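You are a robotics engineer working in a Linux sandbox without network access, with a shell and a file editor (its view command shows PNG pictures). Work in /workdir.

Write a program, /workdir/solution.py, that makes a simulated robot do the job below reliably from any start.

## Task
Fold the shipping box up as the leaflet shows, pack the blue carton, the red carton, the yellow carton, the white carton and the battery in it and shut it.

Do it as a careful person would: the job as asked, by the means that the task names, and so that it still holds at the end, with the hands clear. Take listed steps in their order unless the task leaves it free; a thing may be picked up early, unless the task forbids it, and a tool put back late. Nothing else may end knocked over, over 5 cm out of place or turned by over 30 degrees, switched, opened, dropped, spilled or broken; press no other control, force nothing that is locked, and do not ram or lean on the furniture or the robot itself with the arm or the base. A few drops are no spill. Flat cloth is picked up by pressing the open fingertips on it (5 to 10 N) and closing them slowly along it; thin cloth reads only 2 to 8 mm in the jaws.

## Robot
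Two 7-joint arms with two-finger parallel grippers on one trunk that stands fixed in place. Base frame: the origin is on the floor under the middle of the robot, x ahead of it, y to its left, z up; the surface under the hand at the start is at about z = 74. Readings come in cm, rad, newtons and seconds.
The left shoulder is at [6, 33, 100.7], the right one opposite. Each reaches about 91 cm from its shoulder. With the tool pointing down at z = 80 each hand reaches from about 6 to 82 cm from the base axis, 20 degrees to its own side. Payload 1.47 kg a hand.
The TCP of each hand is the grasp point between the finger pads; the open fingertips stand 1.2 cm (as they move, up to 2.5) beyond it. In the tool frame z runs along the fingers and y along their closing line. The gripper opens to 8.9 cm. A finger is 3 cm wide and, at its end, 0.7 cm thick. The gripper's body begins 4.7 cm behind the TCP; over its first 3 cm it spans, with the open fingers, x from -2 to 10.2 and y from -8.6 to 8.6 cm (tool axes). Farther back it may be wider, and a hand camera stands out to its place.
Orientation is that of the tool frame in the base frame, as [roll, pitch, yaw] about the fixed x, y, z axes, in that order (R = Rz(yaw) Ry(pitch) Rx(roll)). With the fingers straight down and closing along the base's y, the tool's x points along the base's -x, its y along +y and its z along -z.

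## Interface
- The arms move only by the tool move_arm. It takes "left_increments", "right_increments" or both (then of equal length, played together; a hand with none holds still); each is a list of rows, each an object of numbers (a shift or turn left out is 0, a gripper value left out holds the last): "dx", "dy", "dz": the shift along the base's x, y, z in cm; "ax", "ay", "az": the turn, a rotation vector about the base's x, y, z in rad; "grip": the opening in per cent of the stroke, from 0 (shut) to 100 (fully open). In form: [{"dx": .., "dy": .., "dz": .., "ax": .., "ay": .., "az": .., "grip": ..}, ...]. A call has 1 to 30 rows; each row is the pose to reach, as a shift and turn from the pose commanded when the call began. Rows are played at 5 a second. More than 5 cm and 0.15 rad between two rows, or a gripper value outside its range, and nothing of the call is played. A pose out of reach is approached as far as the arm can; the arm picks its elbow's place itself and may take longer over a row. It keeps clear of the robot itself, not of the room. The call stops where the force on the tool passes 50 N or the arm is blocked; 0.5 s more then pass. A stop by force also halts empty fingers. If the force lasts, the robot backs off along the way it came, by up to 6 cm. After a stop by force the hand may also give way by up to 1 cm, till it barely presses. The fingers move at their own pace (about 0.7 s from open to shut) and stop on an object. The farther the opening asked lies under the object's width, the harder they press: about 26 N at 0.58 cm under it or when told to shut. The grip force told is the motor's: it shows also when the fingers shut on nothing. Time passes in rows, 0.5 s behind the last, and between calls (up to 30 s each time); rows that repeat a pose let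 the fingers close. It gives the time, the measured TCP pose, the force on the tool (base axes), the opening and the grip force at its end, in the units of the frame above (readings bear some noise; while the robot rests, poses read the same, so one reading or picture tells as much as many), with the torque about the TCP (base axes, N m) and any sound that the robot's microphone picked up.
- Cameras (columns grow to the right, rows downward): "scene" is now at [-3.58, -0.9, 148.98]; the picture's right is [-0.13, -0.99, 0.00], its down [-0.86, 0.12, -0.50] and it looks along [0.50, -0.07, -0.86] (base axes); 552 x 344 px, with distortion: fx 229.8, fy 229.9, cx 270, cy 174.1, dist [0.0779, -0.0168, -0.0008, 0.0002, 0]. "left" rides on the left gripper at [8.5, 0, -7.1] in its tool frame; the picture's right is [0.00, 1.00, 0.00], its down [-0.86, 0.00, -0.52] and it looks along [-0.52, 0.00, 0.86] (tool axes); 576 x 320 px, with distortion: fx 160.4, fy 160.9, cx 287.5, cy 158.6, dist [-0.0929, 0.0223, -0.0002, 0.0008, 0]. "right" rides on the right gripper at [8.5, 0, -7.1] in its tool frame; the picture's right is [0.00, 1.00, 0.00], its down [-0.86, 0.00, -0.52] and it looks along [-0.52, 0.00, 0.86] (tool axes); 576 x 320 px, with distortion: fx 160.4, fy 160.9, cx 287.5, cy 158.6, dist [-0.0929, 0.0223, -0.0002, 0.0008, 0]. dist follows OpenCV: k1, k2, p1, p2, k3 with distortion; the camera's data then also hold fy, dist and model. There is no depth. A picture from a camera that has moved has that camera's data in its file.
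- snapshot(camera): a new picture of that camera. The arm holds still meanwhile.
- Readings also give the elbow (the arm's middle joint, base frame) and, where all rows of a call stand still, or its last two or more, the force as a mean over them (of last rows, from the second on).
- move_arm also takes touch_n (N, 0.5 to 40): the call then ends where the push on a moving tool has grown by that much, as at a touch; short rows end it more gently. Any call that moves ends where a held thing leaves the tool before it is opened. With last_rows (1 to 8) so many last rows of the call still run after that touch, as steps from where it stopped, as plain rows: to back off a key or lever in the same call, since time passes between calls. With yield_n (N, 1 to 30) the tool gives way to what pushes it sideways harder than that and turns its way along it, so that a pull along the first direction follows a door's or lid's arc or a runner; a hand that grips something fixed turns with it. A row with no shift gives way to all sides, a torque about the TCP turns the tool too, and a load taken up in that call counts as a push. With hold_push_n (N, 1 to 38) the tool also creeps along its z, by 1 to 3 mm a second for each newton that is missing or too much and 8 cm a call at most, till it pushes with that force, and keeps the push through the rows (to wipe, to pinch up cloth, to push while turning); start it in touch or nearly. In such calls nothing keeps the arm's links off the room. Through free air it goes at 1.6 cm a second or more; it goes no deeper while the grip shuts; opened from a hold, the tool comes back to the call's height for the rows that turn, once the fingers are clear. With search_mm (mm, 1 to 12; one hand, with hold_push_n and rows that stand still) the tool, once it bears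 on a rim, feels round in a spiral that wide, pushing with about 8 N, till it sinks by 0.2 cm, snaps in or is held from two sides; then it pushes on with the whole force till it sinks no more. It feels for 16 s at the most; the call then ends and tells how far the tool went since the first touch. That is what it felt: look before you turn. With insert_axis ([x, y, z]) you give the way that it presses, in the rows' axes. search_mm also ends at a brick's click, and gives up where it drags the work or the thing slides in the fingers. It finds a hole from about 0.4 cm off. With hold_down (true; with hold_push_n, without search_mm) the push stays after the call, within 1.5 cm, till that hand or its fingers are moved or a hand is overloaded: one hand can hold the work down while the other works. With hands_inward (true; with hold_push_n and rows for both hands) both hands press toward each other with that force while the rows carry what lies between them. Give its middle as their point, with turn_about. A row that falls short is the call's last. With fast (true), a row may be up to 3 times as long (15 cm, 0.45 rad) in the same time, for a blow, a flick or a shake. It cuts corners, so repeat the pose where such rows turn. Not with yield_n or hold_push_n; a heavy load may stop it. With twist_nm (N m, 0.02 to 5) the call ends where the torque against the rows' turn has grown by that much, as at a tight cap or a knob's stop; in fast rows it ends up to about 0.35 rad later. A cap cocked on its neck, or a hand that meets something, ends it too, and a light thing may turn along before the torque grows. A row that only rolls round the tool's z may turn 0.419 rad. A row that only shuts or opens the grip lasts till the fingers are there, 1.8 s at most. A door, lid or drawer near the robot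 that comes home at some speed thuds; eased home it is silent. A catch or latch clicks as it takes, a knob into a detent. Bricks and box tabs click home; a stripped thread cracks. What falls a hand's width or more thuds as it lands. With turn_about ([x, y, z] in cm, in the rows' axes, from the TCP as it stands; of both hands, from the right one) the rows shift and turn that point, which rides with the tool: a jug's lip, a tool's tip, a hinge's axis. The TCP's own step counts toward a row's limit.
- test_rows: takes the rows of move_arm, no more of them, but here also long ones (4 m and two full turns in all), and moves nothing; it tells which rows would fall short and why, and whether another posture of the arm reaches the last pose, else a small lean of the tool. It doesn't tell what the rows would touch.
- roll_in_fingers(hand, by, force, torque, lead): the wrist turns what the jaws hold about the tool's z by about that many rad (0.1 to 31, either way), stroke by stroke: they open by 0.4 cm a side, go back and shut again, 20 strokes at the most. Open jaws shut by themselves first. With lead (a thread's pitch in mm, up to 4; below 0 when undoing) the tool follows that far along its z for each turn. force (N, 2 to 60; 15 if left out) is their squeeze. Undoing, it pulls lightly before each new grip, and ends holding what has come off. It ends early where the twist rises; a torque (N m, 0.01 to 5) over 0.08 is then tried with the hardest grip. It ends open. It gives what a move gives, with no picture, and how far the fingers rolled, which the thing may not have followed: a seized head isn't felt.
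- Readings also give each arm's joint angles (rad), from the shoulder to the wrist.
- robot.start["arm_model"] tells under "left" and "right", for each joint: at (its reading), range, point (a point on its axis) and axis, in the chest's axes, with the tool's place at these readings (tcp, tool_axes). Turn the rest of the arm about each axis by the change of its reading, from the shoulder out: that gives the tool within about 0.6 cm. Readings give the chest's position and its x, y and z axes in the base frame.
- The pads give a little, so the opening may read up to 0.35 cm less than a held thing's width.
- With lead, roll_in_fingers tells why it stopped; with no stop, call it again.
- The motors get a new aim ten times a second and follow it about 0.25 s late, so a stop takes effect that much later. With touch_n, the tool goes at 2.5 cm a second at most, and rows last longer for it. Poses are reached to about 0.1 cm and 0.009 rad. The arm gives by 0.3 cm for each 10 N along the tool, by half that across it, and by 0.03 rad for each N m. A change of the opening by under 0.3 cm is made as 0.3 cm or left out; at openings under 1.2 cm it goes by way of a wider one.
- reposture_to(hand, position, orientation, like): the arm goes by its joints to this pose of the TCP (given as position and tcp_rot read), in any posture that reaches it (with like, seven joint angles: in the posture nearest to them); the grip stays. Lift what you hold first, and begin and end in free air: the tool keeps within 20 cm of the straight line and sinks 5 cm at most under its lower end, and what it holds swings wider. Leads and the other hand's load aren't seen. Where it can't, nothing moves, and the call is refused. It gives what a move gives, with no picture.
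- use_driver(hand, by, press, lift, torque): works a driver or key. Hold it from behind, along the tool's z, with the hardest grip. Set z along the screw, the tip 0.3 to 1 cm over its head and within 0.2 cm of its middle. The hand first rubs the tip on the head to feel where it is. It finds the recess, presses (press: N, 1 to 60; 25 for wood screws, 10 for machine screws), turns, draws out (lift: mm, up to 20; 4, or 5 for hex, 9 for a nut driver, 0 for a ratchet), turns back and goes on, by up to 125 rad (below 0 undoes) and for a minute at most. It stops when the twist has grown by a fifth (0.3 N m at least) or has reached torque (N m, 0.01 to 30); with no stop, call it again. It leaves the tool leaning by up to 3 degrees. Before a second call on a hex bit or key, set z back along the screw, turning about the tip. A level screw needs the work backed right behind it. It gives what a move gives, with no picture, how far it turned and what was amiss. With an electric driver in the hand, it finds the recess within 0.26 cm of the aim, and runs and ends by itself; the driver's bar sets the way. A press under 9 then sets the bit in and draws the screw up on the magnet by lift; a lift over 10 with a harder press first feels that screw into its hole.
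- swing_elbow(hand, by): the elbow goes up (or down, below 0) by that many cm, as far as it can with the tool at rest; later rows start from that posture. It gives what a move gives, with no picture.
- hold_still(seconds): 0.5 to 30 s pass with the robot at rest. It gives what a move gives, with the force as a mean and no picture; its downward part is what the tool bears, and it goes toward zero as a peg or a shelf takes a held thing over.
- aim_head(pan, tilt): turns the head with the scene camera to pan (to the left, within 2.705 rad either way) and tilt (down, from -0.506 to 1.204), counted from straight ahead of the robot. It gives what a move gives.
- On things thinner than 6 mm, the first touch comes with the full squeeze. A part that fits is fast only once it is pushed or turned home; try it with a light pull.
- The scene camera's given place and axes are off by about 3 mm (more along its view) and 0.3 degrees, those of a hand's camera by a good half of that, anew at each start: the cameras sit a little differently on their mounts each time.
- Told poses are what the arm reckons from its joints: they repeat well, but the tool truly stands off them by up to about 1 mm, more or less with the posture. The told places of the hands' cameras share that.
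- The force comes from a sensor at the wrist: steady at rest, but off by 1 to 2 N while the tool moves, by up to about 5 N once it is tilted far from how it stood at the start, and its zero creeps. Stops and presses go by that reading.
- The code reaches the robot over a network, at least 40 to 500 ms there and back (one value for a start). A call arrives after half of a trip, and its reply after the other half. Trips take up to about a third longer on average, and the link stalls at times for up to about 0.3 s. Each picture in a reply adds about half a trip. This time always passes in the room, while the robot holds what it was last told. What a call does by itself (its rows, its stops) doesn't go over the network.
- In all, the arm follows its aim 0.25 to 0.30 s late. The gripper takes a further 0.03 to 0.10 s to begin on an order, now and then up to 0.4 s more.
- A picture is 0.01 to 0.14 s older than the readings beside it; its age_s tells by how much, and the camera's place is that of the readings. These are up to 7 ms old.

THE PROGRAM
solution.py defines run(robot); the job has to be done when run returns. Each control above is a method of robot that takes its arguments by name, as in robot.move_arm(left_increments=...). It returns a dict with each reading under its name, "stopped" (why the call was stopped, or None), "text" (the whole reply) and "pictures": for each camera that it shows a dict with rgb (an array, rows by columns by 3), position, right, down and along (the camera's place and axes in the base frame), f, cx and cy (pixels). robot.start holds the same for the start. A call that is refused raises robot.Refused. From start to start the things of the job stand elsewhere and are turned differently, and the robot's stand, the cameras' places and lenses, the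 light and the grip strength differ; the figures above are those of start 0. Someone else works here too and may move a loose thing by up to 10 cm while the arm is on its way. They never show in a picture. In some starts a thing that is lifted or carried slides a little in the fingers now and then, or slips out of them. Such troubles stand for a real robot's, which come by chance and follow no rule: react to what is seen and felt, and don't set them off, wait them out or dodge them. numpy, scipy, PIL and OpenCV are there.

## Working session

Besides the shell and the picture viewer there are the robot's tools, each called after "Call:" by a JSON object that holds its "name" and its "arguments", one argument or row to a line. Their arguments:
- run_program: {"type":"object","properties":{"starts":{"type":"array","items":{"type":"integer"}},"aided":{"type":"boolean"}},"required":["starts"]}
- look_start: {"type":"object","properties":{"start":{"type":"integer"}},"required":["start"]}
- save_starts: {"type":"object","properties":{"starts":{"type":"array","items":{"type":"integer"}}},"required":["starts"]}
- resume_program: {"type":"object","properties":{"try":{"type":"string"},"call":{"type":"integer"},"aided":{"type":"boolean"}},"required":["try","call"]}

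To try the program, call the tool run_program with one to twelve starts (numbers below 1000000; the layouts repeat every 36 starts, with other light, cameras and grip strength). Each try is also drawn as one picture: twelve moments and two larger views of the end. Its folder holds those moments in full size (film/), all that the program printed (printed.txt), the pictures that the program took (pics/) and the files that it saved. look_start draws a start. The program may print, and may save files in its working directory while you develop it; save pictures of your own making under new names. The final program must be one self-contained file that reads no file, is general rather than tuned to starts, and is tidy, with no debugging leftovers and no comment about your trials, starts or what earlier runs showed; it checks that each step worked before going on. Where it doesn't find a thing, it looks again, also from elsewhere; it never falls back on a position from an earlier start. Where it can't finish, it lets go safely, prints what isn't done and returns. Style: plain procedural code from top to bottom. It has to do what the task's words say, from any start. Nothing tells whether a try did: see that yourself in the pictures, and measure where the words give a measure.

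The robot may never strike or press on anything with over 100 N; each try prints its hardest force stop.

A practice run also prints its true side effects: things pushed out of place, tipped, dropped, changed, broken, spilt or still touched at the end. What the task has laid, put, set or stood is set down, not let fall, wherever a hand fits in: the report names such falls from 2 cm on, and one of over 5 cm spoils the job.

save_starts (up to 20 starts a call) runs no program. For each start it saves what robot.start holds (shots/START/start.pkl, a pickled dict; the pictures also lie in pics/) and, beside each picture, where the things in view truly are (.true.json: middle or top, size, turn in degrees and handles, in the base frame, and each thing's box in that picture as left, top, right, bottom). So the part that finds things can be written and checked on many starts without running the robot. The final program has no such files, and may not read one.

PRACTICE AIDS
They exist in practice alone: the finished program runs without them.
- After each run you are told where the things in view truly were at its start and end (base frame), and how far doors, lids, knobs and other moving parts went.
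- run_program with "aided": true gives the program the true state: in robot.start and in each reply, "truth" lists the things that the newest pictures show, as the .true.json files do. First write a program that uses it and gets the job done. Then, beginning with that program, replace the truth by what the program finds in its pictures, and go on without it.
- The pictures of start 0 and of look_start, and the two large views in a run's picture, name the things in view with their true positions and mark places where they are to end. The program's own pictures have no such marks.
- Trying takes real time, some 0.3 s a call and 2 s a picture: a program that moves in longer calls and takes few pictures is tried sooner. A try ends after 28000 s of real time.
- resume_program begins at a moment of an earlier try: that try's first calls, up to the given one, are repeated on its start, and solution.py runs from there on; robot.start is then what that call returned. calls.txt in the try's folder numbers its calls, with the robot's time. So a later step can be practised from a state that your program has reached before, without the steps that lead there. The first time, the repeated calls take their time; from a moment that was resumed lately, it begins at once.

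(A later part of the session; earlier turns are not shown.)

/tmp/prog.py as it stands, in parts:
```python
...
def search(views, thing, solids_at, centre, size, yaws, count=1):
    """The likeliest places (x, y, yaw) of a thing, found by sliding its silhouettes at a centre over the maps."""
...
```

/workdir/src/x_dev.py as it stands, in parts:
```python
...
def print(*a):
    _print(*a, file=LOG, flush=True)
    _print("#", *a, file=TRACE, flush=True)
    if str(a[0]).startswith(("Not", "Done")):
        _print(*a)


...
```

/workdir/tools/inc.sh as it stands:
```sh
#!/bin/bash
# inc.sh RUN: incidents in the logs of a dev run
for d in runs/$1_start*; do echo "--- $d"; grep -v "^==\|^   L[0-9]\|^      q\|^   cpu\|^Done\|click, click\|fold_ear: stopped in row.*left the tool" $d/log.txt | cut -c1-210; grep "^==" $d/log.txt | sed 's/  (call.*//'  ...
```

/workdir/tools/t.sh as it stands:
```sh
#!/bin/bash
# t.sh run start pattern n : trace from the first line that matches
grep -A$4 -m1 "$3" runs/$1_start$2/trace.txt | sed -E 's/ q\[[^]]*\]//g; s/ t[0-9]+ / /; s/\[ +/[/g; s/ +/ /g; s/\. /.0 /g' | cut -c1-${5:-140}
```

Call:
{"name": "run_program", "arguments": {
  "starts": [16,2,10,33],
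  "aided": true
}}

```text
start 16: the program ran to its end; ended at 266 s after 142 calls; force stops 0; side effects: none; picture: runs/070_start16/film.png
truly, at the start (base frame, cm): shipping box middle [61.1, -19.6, 74.1], turned -98.0 degrees; carton middle [47.2, -36.5, 75.0], turned -163.0 degrees; shipping box inside top [61.3, -19.6, 74.3], turned -98.0 degrees; carton middle [58.4, 5.7, 75.0], turned -1.0 degrees; carton middle [64.0, -38.1, 74.9], turned -13.0 degrees; carton middle [62.8, 16.4, 75.0], turned -34.0 degrees; battery middle [72.4, 9.0, 74.8], turned -35.0 degrees; shipping box inner wall middle [46.2, -17.5, 74.1], turned to 0.0 degrees (shut 90.0, open 0.0); shipping box right front ear middle [49.8, -29.7, 74.1], turned to -0.0 degrees (shut 90.0, open 0.0); shipping box wall top middle [48.9, -17.9, 74.1], turned to -0.0 degrees (shut 90.0, open 0.0); shipping box front wall middle [51.6, -18.3, 74.1], turned to -0.0 degrees (shut 90.0, open 0.0); shipping box left front ear middle [53.1, -6.8, 74.1], turned to -0.0 degrees (shut 90.0, open 0.0); polish bottle middle [49.2, 27.0, 78.4], turned -90.0 degrees; shipping box right side middle [59.5, -31.1, 74.1], turned to 0.0 degrees (shut 90.0, open 0.0); pick tin middle [42.2, 30.5, 75.4], turned -90.0 degrees; shipping box left side middle [62.7, -8.1, 74.1], turned to 0.0 degrees (shut 90.0, open 0.0)
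truly, at the end (base frame, cm): shipping box middle [60.7, -19.8, 74.2], turned -98.0 degrees; carton middle [47.2, -36.5, 75.0], turned -163.0 degrees; shipping box inside top [60.9, -19.8, 74.3], turned -98.0 degrees; carton middle [58.4, 5.7, 75.0], turned -1.0 degrees; carton middle [64.0, -38.1, 74.9], turned -13.0 degrees; carton middle [62.8, 16.4, 75.0], turned -34.0 degrees; battery middle [72.4, 9.0, 74.8], turned -35.0 degrees; shipping box left side middle [62.0, -10.7, 76.6], turned to 89.1 degrees (shut 90.0, open 0.0); shipping box right side middle [59.5, -28.8, 76.6], turned to 91.5 degrees (shut 90.0, open 0.0); shipping box right back ear middle [68.9, -30.4, 76.6], turned to -6.4 degrees (shut 90.0, open 0.0); shipping box left back ear middle [71.4, -12.0, 76.6], turned to -0.7 degrees (shut 90.0, open 0.0); shipping box wall top middle [53.9, -18.9, 79.0], turned to 86.1 degrees (shut 90.0, open 0.0); shipping box inner wall middle [54.3, -18.9, 76.6], turned to 93.1 degrees (shut 90.0, open 0.0); shipping box right lid wing middle [78.0, -32.8, 74.2], turned to 0.8 degrees (shut 90.0, open 0.0); shipping box front wall middle [53.6, -18.8, 76.6], turned to 89.4 degrees (shut 90.0, open 0.0); shipping box back wall middle [70.2, -21.1, 74.2], turned to -0.2 degrees (shut 90.0, open 0.0)
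truly, parts that move: shipping box inner wall turns from 90 (shut) to 0 (open) degrees: 0 at the start, 0 to 125.4 on the way, 93.1 at the end; shipping box right front ear turns from 90 (shut) to 0 (open) degrees: -0 at the start, -19.1 to 168.5 on the way, 89.6 at the end; shipping box wall top turns from 90 (shut) to 0 (open) degrees: -0 at the start, -0 to 86.4 on the way, 86.1 at the end; shipping box front wall turns from 90 (shut) to 0 (open) degrees: -0 at the start, -0 to 91.3 on the way, 89.4 at the end; shipping box left front ear turns from 90 (shut) to 0 (open) degrees: -0 at the start, -13.3 to 166.5 on the way, 89.6 at the end; shipping box right side turns from 90 (shut) to 0 (open) degrees: 0 at the start, 0 to 143 on the way, 91.5 at the end; shipping box left side turns from 90 (shut) to 0 (open) degrees: 0 at the start, 0 to 140.9 on the way, 89.1 at the end; shipping box left back ear turns from 90 (shut) to 0 (open) degrees: 0 at the start, -13.3 to 0.1 on the way, -0.7 at the end
Not finished: CRASH KeyError('test over')

start 2: the program ran to its end; ended at 828 s after 379 calls; force stops 1, the hardest at 50 N; side effects: none; picture: runs/070_start2/film.png
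truly, at the start (base frame, cm): shipping box middle [40.9, -1.1, 74.1], turned -62.0 degrees; carton middle [32.0, -26.2, 75.0], turned -22.0 degrees; shipping box inside top [41.0, -1.1, 74.3], turned -62.0 degrees; carton middle [44.6, 21.4, 75.0], turned 92.0 degrees; carton middle [69.6, -11.1, 74.9], turned -23.0 degrees; carton middle [59.2, 27.4, 75.0], turned 130.0 degrees; battery middle [31.7, 31.3, 74.8], turned 120.0 degrees; polish bottle middle [39.2, 37.0, 78.4], turned -90.0 degrees; oil bottle middle [39.2, 43.5, 77.8], turned -90.0 degrees; duster middle [54.8, 41.1, 76.0], its own corners [[48.4, 48.3, 76.8], [53.5, 40.3, 74.1], [51.9, 35.9, 75.9], [60.0, 49.0, 74.1]], 26% lying open; lube bottle middle [39.2, 49.5, 77.0], turned -90.0 degrees; pick tin middle [32.2, 40.5, 75.4], turned -90.0 degrees; shipping box left lid wing middle [52.6, 17.0, 74.1], turned to 0.0 degrees (shut 90.0, open 0.0); shipping box right side middle [46.3, -11.4, 74.1], turned to 0.0 degrees (shut 90.0, open 0.0); shipping box right back ear middle [54.7, -6.9, 74.1], turned to 0.0 degrees (shut 90.0, open 0.0); fret eraser middle [32.2, 48.5, 75.5], turned 0.0 degrees
truly, at the end (base frame, cm): shipping box inside top [42.4, 0.3, 74.3], turned -90.0 degrees; shipping box left lid wing middle [42.4, 9.1, 76.9], turned to 88.0 degrees (shut 90.0, open 0.0); shipping box left side middle [42.3, 9.5, 76.6], turned to 90.9 degrees (shut 90.0, open 0.0); shipping box right lid wing middle [42.4, -8.4, 76.9], turned to 87.7 degrees (shut 90.0, open 0.0); shipping box right side middle [42.2, -8.8, 76.6], turned to 89.5 degrees (shut 90.0, open 0.0); polish bottle middle [39.2, 37.0, 78.4], turned -90.0 degrees; shipping box lid middle [42.6, 0.3, 78.8], turned to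 91.0 degrees (shut 90.0, open 0.0); shipping box wall top middle [35.4, 0.4, 79.0], turned to 76.3 degrees (shut 90.0, open 0.0); shipping box inner wall middle [35.7, 0.4, 76.7], turned to 102.6 degrees (shut 90.0, open 0.0); oil bottle middle [39.2, 43.5, 77.8], turned -90.0 degrees; shipping box back wall middle [49.3, 0.3, 76.6], turned to 90.7 degrees (shut 90.0, open 0.0); shipping box front wall middle [35.0, 0.4, 76.6], turned to 89.6 degrees (shut 90.0, open 0.0); pick tin middle [32.2, 40.5, 75.4], turned -90.0 degrees; duster middle [54.8, 41.1, 76.0], its own corners [[48.4, 48.3, 76.8], [53.5, 40.3, 74.1], [51.9, 35.9, 75.9], [60.0, 49.0, 74.1]], 26% lying open; lube bottle middle [39.2, 49.5, 77.0], turned -90.0 degrees; fret eraser middle [32.2, 48.5, 75.5], turned 0.0 degrees
truly, parts that move: shipping box left lid wing turns from 90 (shut) to 0 (open) degrees: 0 at the start, 0 to 103.4 on the way, 88 at the end; shipping box right side turns from 90 (shut) to 0 (open) degrees: 0 at the start, 0 to 143.4 on the way, 89.5 at the end; shipping box right back ear turns from 90 (shut) to 0 (open) degrees: 0 at the start, -20.3 to 168.1 on the way, 96.4 at the end; shipping box left back ear turns from 90 (shut) to 0 (open) degrees: 0 at the start, -31.9 to 165.1 on the way, 95.4 at the end; shipping box left side turns from 90 (shut) to 0 (open) degrees: 0 at the start, 0 to 147.6 on the way, 90.9 at the end; shipping box back wall turns from 90 (shut) to 0 (open) degrees: -0 at the start, -1.2 to 90.7 on the way, 90.7 at the end; shipping box lid turns from 90 (shut) to 0 (open) degrees: -0 at the start, -2 to 91 on the way, 91 at the end; shipping box left front ear turns from 90 (shut) to 0 (open) degrees: -0 at the start, -31.9 to 166.1 on the way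, 89.6 at the end
Done: the box is folded, packed and shut.

start 10: the program ran to its end; ended at 263 s after 144 calls; force stops 0; side effects: none; picture: runs/070_start10/film.png
truly, at the start (base frame, cm): shipping box middle [51.7, -1.0, 74.1], turned -110.0 degrees; carton middle [41.9, -18.8, 75.0], turned 76.0 degrees; shipping box inside top [51.9, -1.1, 74.3], turned -110.0 degrees; carton middle [76.1, 14.9, 75.0], turned 180.0 degrees; carton middle [87.3, -12.9, 74.9], turned 63.0 degrees; carton middle [85.4, 14.4, 75.0], turned 25.0 degrees; battery middle [63.2, 22.3, 74.8], turned 58.0 degrees; shipping box left front ear middle [46.4, 13.2, 74.1], turned to -0.0 degrees (shut 90.0, open 0.0); shipping box left side middle [55.6, 9.9, 74.1], turned to 0.0 degrees (shut 90.0, open 0.0); polish bottle middle [49.2, 37.0, 78.4], turned -90.0 degrees; shipping box front wall middle [42.7, 2.2, 74.1], turned to -0.0 degrees (shut 90.0, open 0.0); shipping box wall top middle [40.1, 3.1, 74.1], turned to -0.0 degrees (shut 90.0, open 0.0); shipping box inner wall middle [37.6, 4.0, 74.1], turned to -0.0 degrees (shut 90.0, open 0.0); shipping box right side middle [47.9, -11.9, 74.1], turned to 0.0 degrees (shut 90.0, open 0.0); shipping box right front ear middle [38.7, -8.6, 74.1], turned to -0.0 degrees (shut 90.0, open 0.0); pick tin middle [42.2, 40.5, 75.4], turned -90.0 degrees
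truly, at the end (base frame, cm): shipping box middle [51.7, -0.9, 74.1], turned -110.0 degrees; carton middle [41.9, -18.8, 75.0], turned 76.0 degrees; shipping box inside top [51.9, -0.9, 74.3], turned -110.0 degrees; carton middle [76.1, 14.9, 75.0], turned 180.0 degrees; carton middle [87.3, -12.9, 74.9], turned 63.0 degrees; carton middle [85.4, 14.4, 75.0], turned 25.0 degrees; battery middle [63.2, 22.3, 74.8], turned 58.0 degrees; shipping box right back ear middle [57.4, -13.0, 76.6], turned to -7.5 degrees (shut 90.0, open 0.0); shipping box left side middle [54.8, 7.8, 76.6], turned to 89.2 degrees (shut 90.0, open 0.0); shipping box right side middle [48.6, -9.4, 76.6], turned to 91.6 degrees (shut 90.0, open 0.0); polish bottle middle [49.2, 37.0, 78.4], turned -90.0 degrees; shipping box right lid wing middle [65.9, -17.2, 74.2], turned to 0.6 degrees (shut 90.0, open 0.0); shipping box wall top middle [45.2, 1.5, 79.0], turned to 86.9 degrees (shut 90.0, open 0.0); shipping box left back ear middle [63.8, 4.8, 76.5], turned to -5.1 degrees (shut 90.0, open 0.0); shipping box inner wall middle [45.6, 1.3, 76.6], turned to 92.3 degrees (shut 90.0, open 0.0); shipping box front wall middle [44.9, 1.6, 76.6], turned to 89.4 degrees (shut 90.0, open 0.0)
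truly, parts that move: shipping box left front ear turns from 90 (shut) to 0 (open) degrees: -0 at the start, -19.7 to 165.8 on the way, 89.6 at the end; shipping box left side turns from 90 (shut) to 0 (open) degrees: 0 at the start, 0 to 143.2 on the way, 89.2 at the end; shipping box front wall turns from 90 (shut) to 0 (open) degrees: -0 at the start, -0 to 91.3 on the way, 89.4 at the end; shipping box wall top turns from 90 (shut) to 0 (open) degrees: -0 at the start, -0 to 88.1 on the way, 86.9 at the end; shipping box inner wall turns from 90 (shut) to 0 (open) degrees: -0 at the start, -0 to 125.3 on the way, 92.3 at the end; shipping box right side turns from 90 (shut) to 0 (open) degrees: 0 at the start, 0 to 143.5 on the way, 91.6 at the end; shipping box right front ear turns from 90 (shut) to 0 (open) degrees: -0 at the start, -20.6 to 168.6 on the way, 89.6 at the end; shipping box left back ear turns from 90 (shut) to 0 (open) degrees: 0 at the start, -19.6 to 0.1 on the way, -5.1 at the end
Not finished: CRASH KeyError('test over')

start 33: the program ran to its end; ended at 257 s after 136 calls; force stops 0; side effects: none; picture: runs/070_start33/film.png
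truly, at the start (base frame, cm): shipping box middle [56.4, -8.2, 74.1], turned -74.0 degrees; carton middle [83.1, -28.3, 75.0], turned -134.0 degrees; shipping box inside top [56.6, -8.1, 74.3], turned -74.0 degrees; carton middle [43.9, 12.2, 75.0], turned -58.0 degrees; carton middle [68.6, -27.7, 74.9], turned -141.0 degrees; carton middle [63.8, 14.3, 75.0], turned -110.0 degrees; battery middle [53.0, 10.7, 74.8], turned 148.0 degrees; polish bottle middle [49.2, 32.0, 78.4], turned -90.0 degrees; duster middle [64.8, 36.1, 76.0], its own corners [[58.4, 43.3, 76.8], [63.5, 35.3, 74.1], [61.8, 31.0, 75.9], [70.0, 44.0, 74.1]], 26% lying open; oil bottle middle [49.2, 38.5, 77.8], turned -90.0 degrees; shipping box left back ear middle [62.4, 5.5, 74.1], turned to 0.0 degrees (shut 90.0, open 0.0); pick tin middle [42.2, 35.5, 75.4], turned -90.0 degrees; shipping box left lid wing middle [71.7, 7.1, 74.1], turned to 0.0 degrees (shut 90.0, open 0.0); lube bottle middle [49.2, 44.5, 77.0], turned -90.0 degrees; shipping box left side middle [53.2, 2.9, 74.1], turned to 0.0 degrees (shut 90.0, open 0.0); shipping box right front ear middle [50.2, -22.0, 74.1], turned to -0.0 degrees (shut 90.0, open 0.0)
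truly, at the end (base frame, cm): shipping box middle [56.2, -8.2, 74.2], turned -75.0 degrees; carton middle [83.1, -28.3, 75.0], turned -134.0 degrees; shipping box inside top [56.3, -8.2, 74.3], turned -75.0 degrees; carton middle [43.9, 12.2, 75.0], turned -58.0 degrees; carton middle [68.6, -27.7, 74.9], turned -141.0 degrees; carton middle [63.8, 14.3, 75.0], turned -110.0 degrees; battery middle [53.0, 10.7, 74.8], turned 148.0 degrees; shipping box left back ear middle [63.0, 3.4, 76.6], turned to -8.5 degrees (shut 90.0, open 0.0); shipping box left side middle [53.9, 0.6, 76.6], turned to 90.8 degrees (shut 90.0, open 0.0); shipping box right side middle [58.5, -17.1, 76.6], turned to 89.0 degrees (shut 90.0, open 0.0); shipping box wall top middle [49.5, -9.9, 79.0], turned to 84.7 degrees (shut 90.0, open 0.0); shipping box right back ear middle [67.7, -14.7, 76.5], turned to -0.5 degrees (shut 90.0, open 0.0); shipping box left lid wing middle [71.9, 6.7, 74.2], turned to 0.7 degrees (shut 90.0, open 0.0); polish bottle middle [49.2, 32.0, 78.4], turned -90.0 degrees; shipping box inner wall middle [49.9, -9.8, 76.7], turned to 94.4 degrees (shut 90.0, open 0.0); shipping box front wall middle [49.2, -10.0, 76.6], turned to 89.4 degrees (shut 90.0, open 0.0)
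truly, parts that move: shipping box left back ear turns from 90 (shut) to 0 (open) degrees: 0 at the start, -21.9 to 0.1 on the way, -8.5 at the end; shipping box left lid wing turns from 90 (shut) to 0 (open) degrees: 0 at the start, 0 to 0.7 on the way, 0.7 at the end; shipping box left side turns from 90 (shut) to 0 (open) degrees: 0 at the start, 0 to 144 on the way, 90.8 at the end; shipping box right front ear turns from 90 (shut) to 0 (open) degrees: -0 at the start, -14.5 to 166.5 on the way, 89.6 at the end; shipping box left front ear turns from 90 (shut) to 0 (open) degrees: -0 at the start, -22 to 166.3 on the way, 89.6 at the end; shipping box back wall turns from 90 (shut) to 0 (open) degrees: -0 at the start, -0.3 to 4 on the way, -0 at the end; shipping box lid turns from 90 (shut) to 0 (open) degrees: -0 at the start, -0 to 5.7 on the way, 5.7 at the end; shipping box right side turns from 90 (shut) to 0 (open) degrees: 0 at the start, 0 to 141.5 on the way, 89 at the end
Not finished: CRASH KeyError('test over')
```

```bash
cd /workdir; tools/inc.sh 070 | cut -c1-160; for s in 16 2 10 33; do grep -B1 "== raising the front\|== folding the .* front ear" runs/070_start$s/log.txt | grep " L" | head -1 | cut -c1-120; grep -A1 "== raising the front" runs/070_start$s/log.txt | tail -1 | cut -c1-120; grep "fold_side" runs/070_start$s/trace.txt | sed -E 's/ q\[[^]]*\]//g; s/ t[0-9]+ / /; s/\[ +/[/g; s/ +/ /g; s/\. /.0 /g' | awk 'NR%3==1' | cut -c1-120;  done; for s in 16 2 10 33; do tools/t.sh 070 $s "== locking" 12 | grep -v "^#" | python -c "
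import sys,re
o=[]
for l in sys.stdin:
    if 'seat_tabs' in l: break
    p=l.split(' ',2)[2].split('|'); p=[x for x in p if '[2.' not in x[:5] ][0]; o.append(re.sub(r'^ ?\[\S+ \S+ ','',p.strip()))
print(' | '.join(o[2:]))"; done
```

```text
--- runs/070_start10
Not finished: CRASH KeyError('test over')
--- runs/070_start16
Not finished: CRASH KeyError('test over')
--- runs/070_start2
   NOTE c58 lift_side: stopped in row 4 (right hand): the force on the tool passed its limit at 50 N (the readings are from after the stop)
folding the left side: stopped in row 4 (right hand): the force on the tool passed its limit at 50 N (the readings are from after the stop); the commanded pose 
folding the left back ear: a finger came down on something
      2 == folding the left side
      2 == folding the left back ear
--- runs/070_start33
Not finished: CRASH KeyError('test over')
   L7 box 61.1 -19.9 -8 err 0.01 -0.11 -0.2 ls=82 rs=83
   L12 box 60.5 -19.8 -8 err 0.01 -0.10 -0.4 ls=75 rs=75
c34 fold_side/996 [0.1 6.1 2.8] g0.00 F[-3.9 7.2 5.7] | [1.5 -1.9 0.3] g0.00 F[-1.1 -3.7 26.3]
c61 fold_side/996 [1.5 1.9 0.3] g0.00 F[-2.1 5.2 27.6] | [-0.0 -6.4 2.6] g0.00 F[-5.8 -6.7 9.0 ]
   L9 box 41.6 -2.1 29 err 0.02 -0.08 -0.1 ls=75(87) rs=82
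   L14 box 40.9 -1.9 28 err -0.00 -0.04 0.2 ls=80 lfe=102(97) rs=74
c35 fold_side/996 [1.5 1.9 0.3] g0.00 F[-0.6 4.6 27.9] | [0.0 -6.3 2.7] g0.00 F[-3.6 -6.0 9.5]
c82 fold_side/996 [-0.0 6.1 2.5] g0.00 F[-2.7 11.4 14.2] | [1.4 -1.7 0.3] g0.00 F[2.1 -3.4 25.7]
   L7 box 52.1 -0.9 -20 err 0.18 0.02 0.1 ls=83 rs=78(84) bat:0.9/42
   L12 box 51.4 -0.9 -20 err 0.08 -0.03 0.2 ls=76 rs=72(76) rfe=99 whi:0.8/4
c39 fold_side/996 [0.0 6.4 2.6] g0.00 F[-5.0 7.0 9.5] | [1.4 -1.9 0.3] g0.00 F[0.2 -2.8 26.7]
c64 fold_side/996 [1.5 2.0 0.3] g0.00 F[0.3 3.0 25.7] | [0.0 -6.1 2.6] g0.00 F[-2.0 -8.4 7.8]
   L7 box 56.6 -8.1 15 err -0.05 -0.01 -0.5 ls=78(84) rs=83
   L12 box 55.8 -7.9 15 err -0.07 -0.04 0.1 ls=73 lfe=99 rs=75
c33 fold_side/996 [1.5 1.9 0.3] g0.00 F[-1.9 2.4 25.9] | [-0.0 -6.3 2.6] g0.00 F[-3.0 -5.7 7.8]
c58 fold_side/996 [0.0 6.1 2.6] g0.00 F[-3.3 9.6 8.4] | [1.6 -2.0 0.2] g0.00 F[0.1 -3.0 26.8]
5.4] g4.44 F[0.3 0.6 8.1] | 5.0 ] g3.64 F[2.6 0.3 13.9] | 3.5] g2.76 F[2.3 -0.6 5.7] | 3.5] g2.28 F[1.2 0.2 8.8] | 3.1] g1.20 F[-4.3 1.9 10.0 ] | 2.9] g0.92 F[-1.1 -0.6 7.2]
5.1] g4.53 F[2.2 2.1 6.9] | 3.9] g3.51 F[0.7 0.4 5.9] | 3.4] g2.88 F[2.4 0.6 7.9] | 3.3] g2.37 F[3.2 -0.8 12.2] | 2.7] g1.05 F[-6.9 1.0 13.9]
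5.2] g4.52 F[0.7 0.6 7.6] | 4.0 ] g3.47 F[-0.1 -0.1 7.1] | 3.6] g2.86 F[2.1 -0.1 9.4] | 3.6] g2.21 F[0.4 0.3 14.0 ] | 3.1] g1.19 F[-7.2 2.2 16.1] | 2.9] g0.92 F[-3.2 0.6 12.4]
5.2] g4.56 F[2.0 0.9 8.2] | 3.9] g3.44 F[1.0 0.3 4.6] | 3.6] g2.92 F[3.2 0.6 7.7] | 3.5] g2.40 F[2.3 0.8 12.4] | 2.9] g1.08 F[-6.5 -1.8 15.6] | 2.8] g0.92 F[-2.1 0.3 9.8]
```

```bash
cd /workdir; tools/t.sh 070 2 "== folding the left side" 16 125; tools/t.sh 070 2 "== folding the left back ear" 16 125 | cut -c1-125
```

```text
# == folding the left side (call 40, t=88)
c41 let_go/893 [1.2 2.3 6.9] g0.00 F[-0.2 0.2 -0.1] | [-9.0 -19.0 17.] g0.00 F[-0.2 0.3 -0.3]
c42 park/264 [10.7 18.0 17.0 ] g0.00 F[0.1 0.3 -0.2] | [-9.0 -19.0 17.] g0.00 F[-0.2 0.2 -0.5]
# L5 box 40.8 -1.2 28 err 0.05 -0.06 0.1 rs=84
c46 hold_floor/839 [10.8 18.0 17.0 ] g0.00 F[-0.6 0.1 0.1] | [1.6 -1.8 6.9] g0.00 F[-0.2 0.1 -0.4]
c47 hold_floor/840 [10.8 18.0 17.0 ] g0.00 F[-0.5 0.4 0.2] | [1.6 -1.9 0.5] g0.00 F[-0.7 -0.3 2.1]
c48 brace/833 [10.8 18.0 17.0 ] g0.00 F[-0.6 0.3 0.1] | [1.7 -1.9 0.3] g0.00 F[-10.3 -0.3 27.3]
c49 brace/833 [10.8 18.0 17.0 ] g0.00 F[-0.4 0.5 0.0 ] | [1.7 -1.8 0.3] g0.00 F[0.7 1.3 22.3]
c50 brace/833 [10.8 18.0 17.0 ] g0.00 F[-0.3 0.4 0.0 ] | [1.7 -1.8 0.3] g0.00 F[-1.8 -0.2 26.9]
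# L6 box 40.9 -1.1 28 err 0.08 -0.06 0.1 rs=80
c53 brace/833 [10.6 17.9 17.0 ] g0.00 F[-0.3 0.3 0.0 ] | [1.6 -1.9 0.3] g0.00 F[-0.5 -2.4 26.6]
c54 lift_side/971 [-0.1 10.0 1.2] g6.03 F[-0.3 0.4 0.0 ] | [1.6 -1.9 0.3] g0.00 F[-0.4 -2.3 26.3]
c55 lift_side/973 [-0.0 11.7 0.3] g6.15 F[-1.3 3.0 9.5] | [1.5 -1.9 0.3] g0.00 F[-0.1 -2.1 26.2]
c56 lift_side/975 [0.0 10.7 0.3] g6.24 F[0.3 9.5 8.6] | [1.5 -1.9 0.3] g0.00 F[-0.0 -2.1 26.2]
c57 lift_side/977 [-0.0 10.1 3.5] g6.39 F[-0.2 18.6 5.1] | [1.5 -2.0 0.3] g0.00 F[-0.9 -4.9 26.2]
# NOTE c58 lift_side: stopped in row 4 (right hand): the force on the tool passed its limit at 50 N (the readings are from af
c58 lift_side/979 [0.1 9.1 4.5] g6.03 F[-1.8 0.4 0.0 ] | [1.6 -2.4 0.4] g0.00 F[-2.5 -0.7 6.7]
# == folding the left back ear (call 163, t=347)
c164 hold_front/862 [10.8 18.1 16.9] g0.00 F[-0.3 0.1 0.1] | [-6.8 -6.5 6.0 ] g2.43 F[0.1 0.4 -0.3]
c165 hold_front/863 [10.8 18.1 16.9] g0.00 F[-0.1 0.2 0.0 ] | [-6.8 -4.5 1.9] g2.43 F[0.2 0.8 -0.5]
c166 hold_front/865 [10.8 18.1 16.9] g0.00 F[-0.2 0.2 0.0 ] | [-6.7 -4.5 1.9] g0.96 F[-0.5 0.3 2.4]
# L18 box 41.2 -2.1 28 err -0.03 -0.08 0.4
c169 fold_ear/1017 [12.6 15.0 6.1] g6.48 F[-0.1 -0.0 0.4] | [-6.8 -4.5 1.9] g0.96 F[0.2 1.5 1.9]
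c170 fold_ear/1018 [12.6 14.9 3.2] g6.51 F[0.9 0.4 0.9] | [-6.8 -4.6 1.9] g0.96 F[-0.6 0.2 1.7]
# folding the left back ear: a finger came down on something
c171 back_off/1586 [10.4 15.1 12.6] g8.49 F[-0.2 0.6 0.5] | [-6.8 -4.5 1.9] g0.96 F[0.1 0.0 -0.5]
c172 back_off/1586 [10.5 15.1 12.6] g8.49 F[-0.2 0.5 0.0 ] | [-6.8 -8.3 10.2] g2.91 F[-0.1 0.7 -0.4]
c173 park/264 [10.8 18.1 17.0 ] g0.00 F[-0.2 0.3 0.0 ] | [-9.1 -18.9 17.0 ] g0.00 F[-0.4 1.0 -0.5]
c174 recover/1569 [10.9 18.0 17.0 ] g0.00 F[-0.4 0.3 0.1] | [-9.1 -18.9 17.0 ] g0.00 F[-0.0 0.4 -0.3]
# L19 box 41.1 -2.1 29 err -0.07 -0.10 0.6
# == folding the left back ear (call 177, t=378)
c178 hold_front/862 [11.0 18.0 17.] g0.00 F[-0.0 0.4 0.0 ] | [-6.9 -6.4 6.1] g2.61 F[-0.2 0.6 0.1]
c179 hold_front/863 [11.0 18.0 17.] g0.00 F[-0.3 0.4 0.1] | [-6.8 -4.5 1.9] g2.61 F[-0.0 0.4 -0.3]
c180 hold_front/865 [11.0 18.0 17.] g0.00 F[-0.0 0.4 0.1] | [-6.8 -4.5 1.9] g0.96 F[-0.2 0.5 -0.3]
```

```bash
cd /workdir; python - <<'E'
import re,glob
for d in sorted(glob.glob('runs/063_start*')+glob.glob('runs/070_start*')):
    L=[l for l in open(d+'/trace.txt') if 'lift_side/' in l and l[0]=='c']
    o=[]
    for l in L:
        for h in l.split(' ',3)[3].split('|'):
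            m=re.search(r'\[(.*?)\] g([\d.]+) F\[(.*?)\]',h)
            if float(m.group(2))>5:
                p=list(map(float,m.group(1).split())); F=list(map(float,m.group(3).split()))
                o.append((abs(p[1]),p[2],F[1]*(1 if p[1]>0 else -1),F[2]))
    print(d[5:],' || '.join(' '.join('(%.1f %.1f F%.0f,%.0f)'%o[k+j] for j in (2,3,4) if k+j<len(o)) for k in range(0,len(o),6)))
E
```

```text
063_start10 (10.9 0.4 F6,4) (10.0 4.1 F14,5) (9.2 5.4 F14,12) || (10.8 0.3 F10,7) (9.9 4.1 F17,7) (8.0 5.2 F4,1)
063_start11 (10.9 0.4 F7,6) (10.0 4.2 F16,6) (8.7 5.6 F9,9) || (10.8 0.4 F7,5) (9.9 4.0 F15,6) (8.9 5.5 F15,16)
063_start16 (10.8 0.3 F7,5) (10.0 3.9 F15,6) (8.1 5.2 F4,2) || (10.8 0.4 F6,5) (10.0 4.0 F14,5) (9.1 5.4 F15,13)
063_start17 (10.9 0.3 F7,4) (9.9 4.3 F13,7) (9.1 5.5 F15,14) || (10.7 0.3 F9,8) (9.8 4.0 F16,5) (8.2 5.2 F5,5)
063_start2 (10.8 0.4 F7,3) (9.8 4.2 F14,6) (9.0 5.6 F14,14) || (10.7 0.3 F9,8) (10.0 3.5 F19,6) (9.2 4.8 F26,16)
063_start25 (10.9 0.3 F5,3) (9.9 4.1 F12,5) (9.2 5.3 F14,10) || (10.8 0.3 F10,9) (10.0 3.7 F19,7) (9.1 5.0 F24,18)
063_start32 (10.8 0.4 F8,3) (9.8 4.3 F14,6) (8.9 5.6 F15,14) || (10.8 0.3 F10,8) (9.9 4.1 F16,7) (8.2 5.2 F5,2)
063_start33 (10.8 0.3 F6,4) (9.9 4.0 F12,4) (9.1 5.3 F14,11) || (10.8 0.3 F9,7) (9.7 4.2 F16,7) (8.0 5.1 F5,4)
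063_start34 (10.8 0.4 F6,3) (9.9 4.3 F13,4) (9.1 5.5 F13,10) || (10.8 0.3 F10,8) (9.8 4.0 F15,6) (7.9 5.0 F4,0)
063_start35 (10.9 0.3 F6,4) (9.8 4.2 F12,4) (9.1 5.4 F13,10) || (10.8 0.3 F11,9) (9.9 4.1 F18,8) (8.0 5.0 F2,-3)
063_start4 (10.8 0.3 F7,4) (9.9 4.1 F15,6) (9.0 5.5 F15,15) || (10.8 0.3 F7,5) (9.9 4.0 F16,7) (8.1 5.1 F2,1)
063_start7 (10.8 0.3 F6,5) (9.9 4.1 F13,5) (9.2 5.4 F15,13) || (10.8 0.3 F11,8) (9.8 4.1 F17,8) (7.9 5.1 F3,1)
070_start10 (10.9 0.4 F7,5) (10.0 4.2 F14,5) (9.1 5.5 F15,13) || (10.9 0.4 F10,7) (9.9 4.1 F16,7) (8.1 5.2 F2,-1)
070_start16 (10.9 0.3 F7,5) (10.0 3.9 F14,5) (8.1 5.0 F6,5) || (10.8 0.3 F6,6) (10.0 4.0 F14,5) (9.0 5.5 F16,15)
070_start2 (10.8 0.4 F8,3) (9.8 4.3 F14,6) (8.0 4.9 F3,-0) || (10.7 0.3 F10,9) (10.1 3.5 F19,5) (9.1 4.5 F0,0) || (9.1 4.2 F5,0) (8.1 5.1 F5,0) (10.3 5.7 F0,-0)
070_start33 (10.8 0.3 F6,4) (9.9 4.1 F13,5) (9.1 5.3 F14,11) || (10.8 0.3 F10,8) (9.8 4.2 F16,7) (8.0 5.0 F4,1)
```

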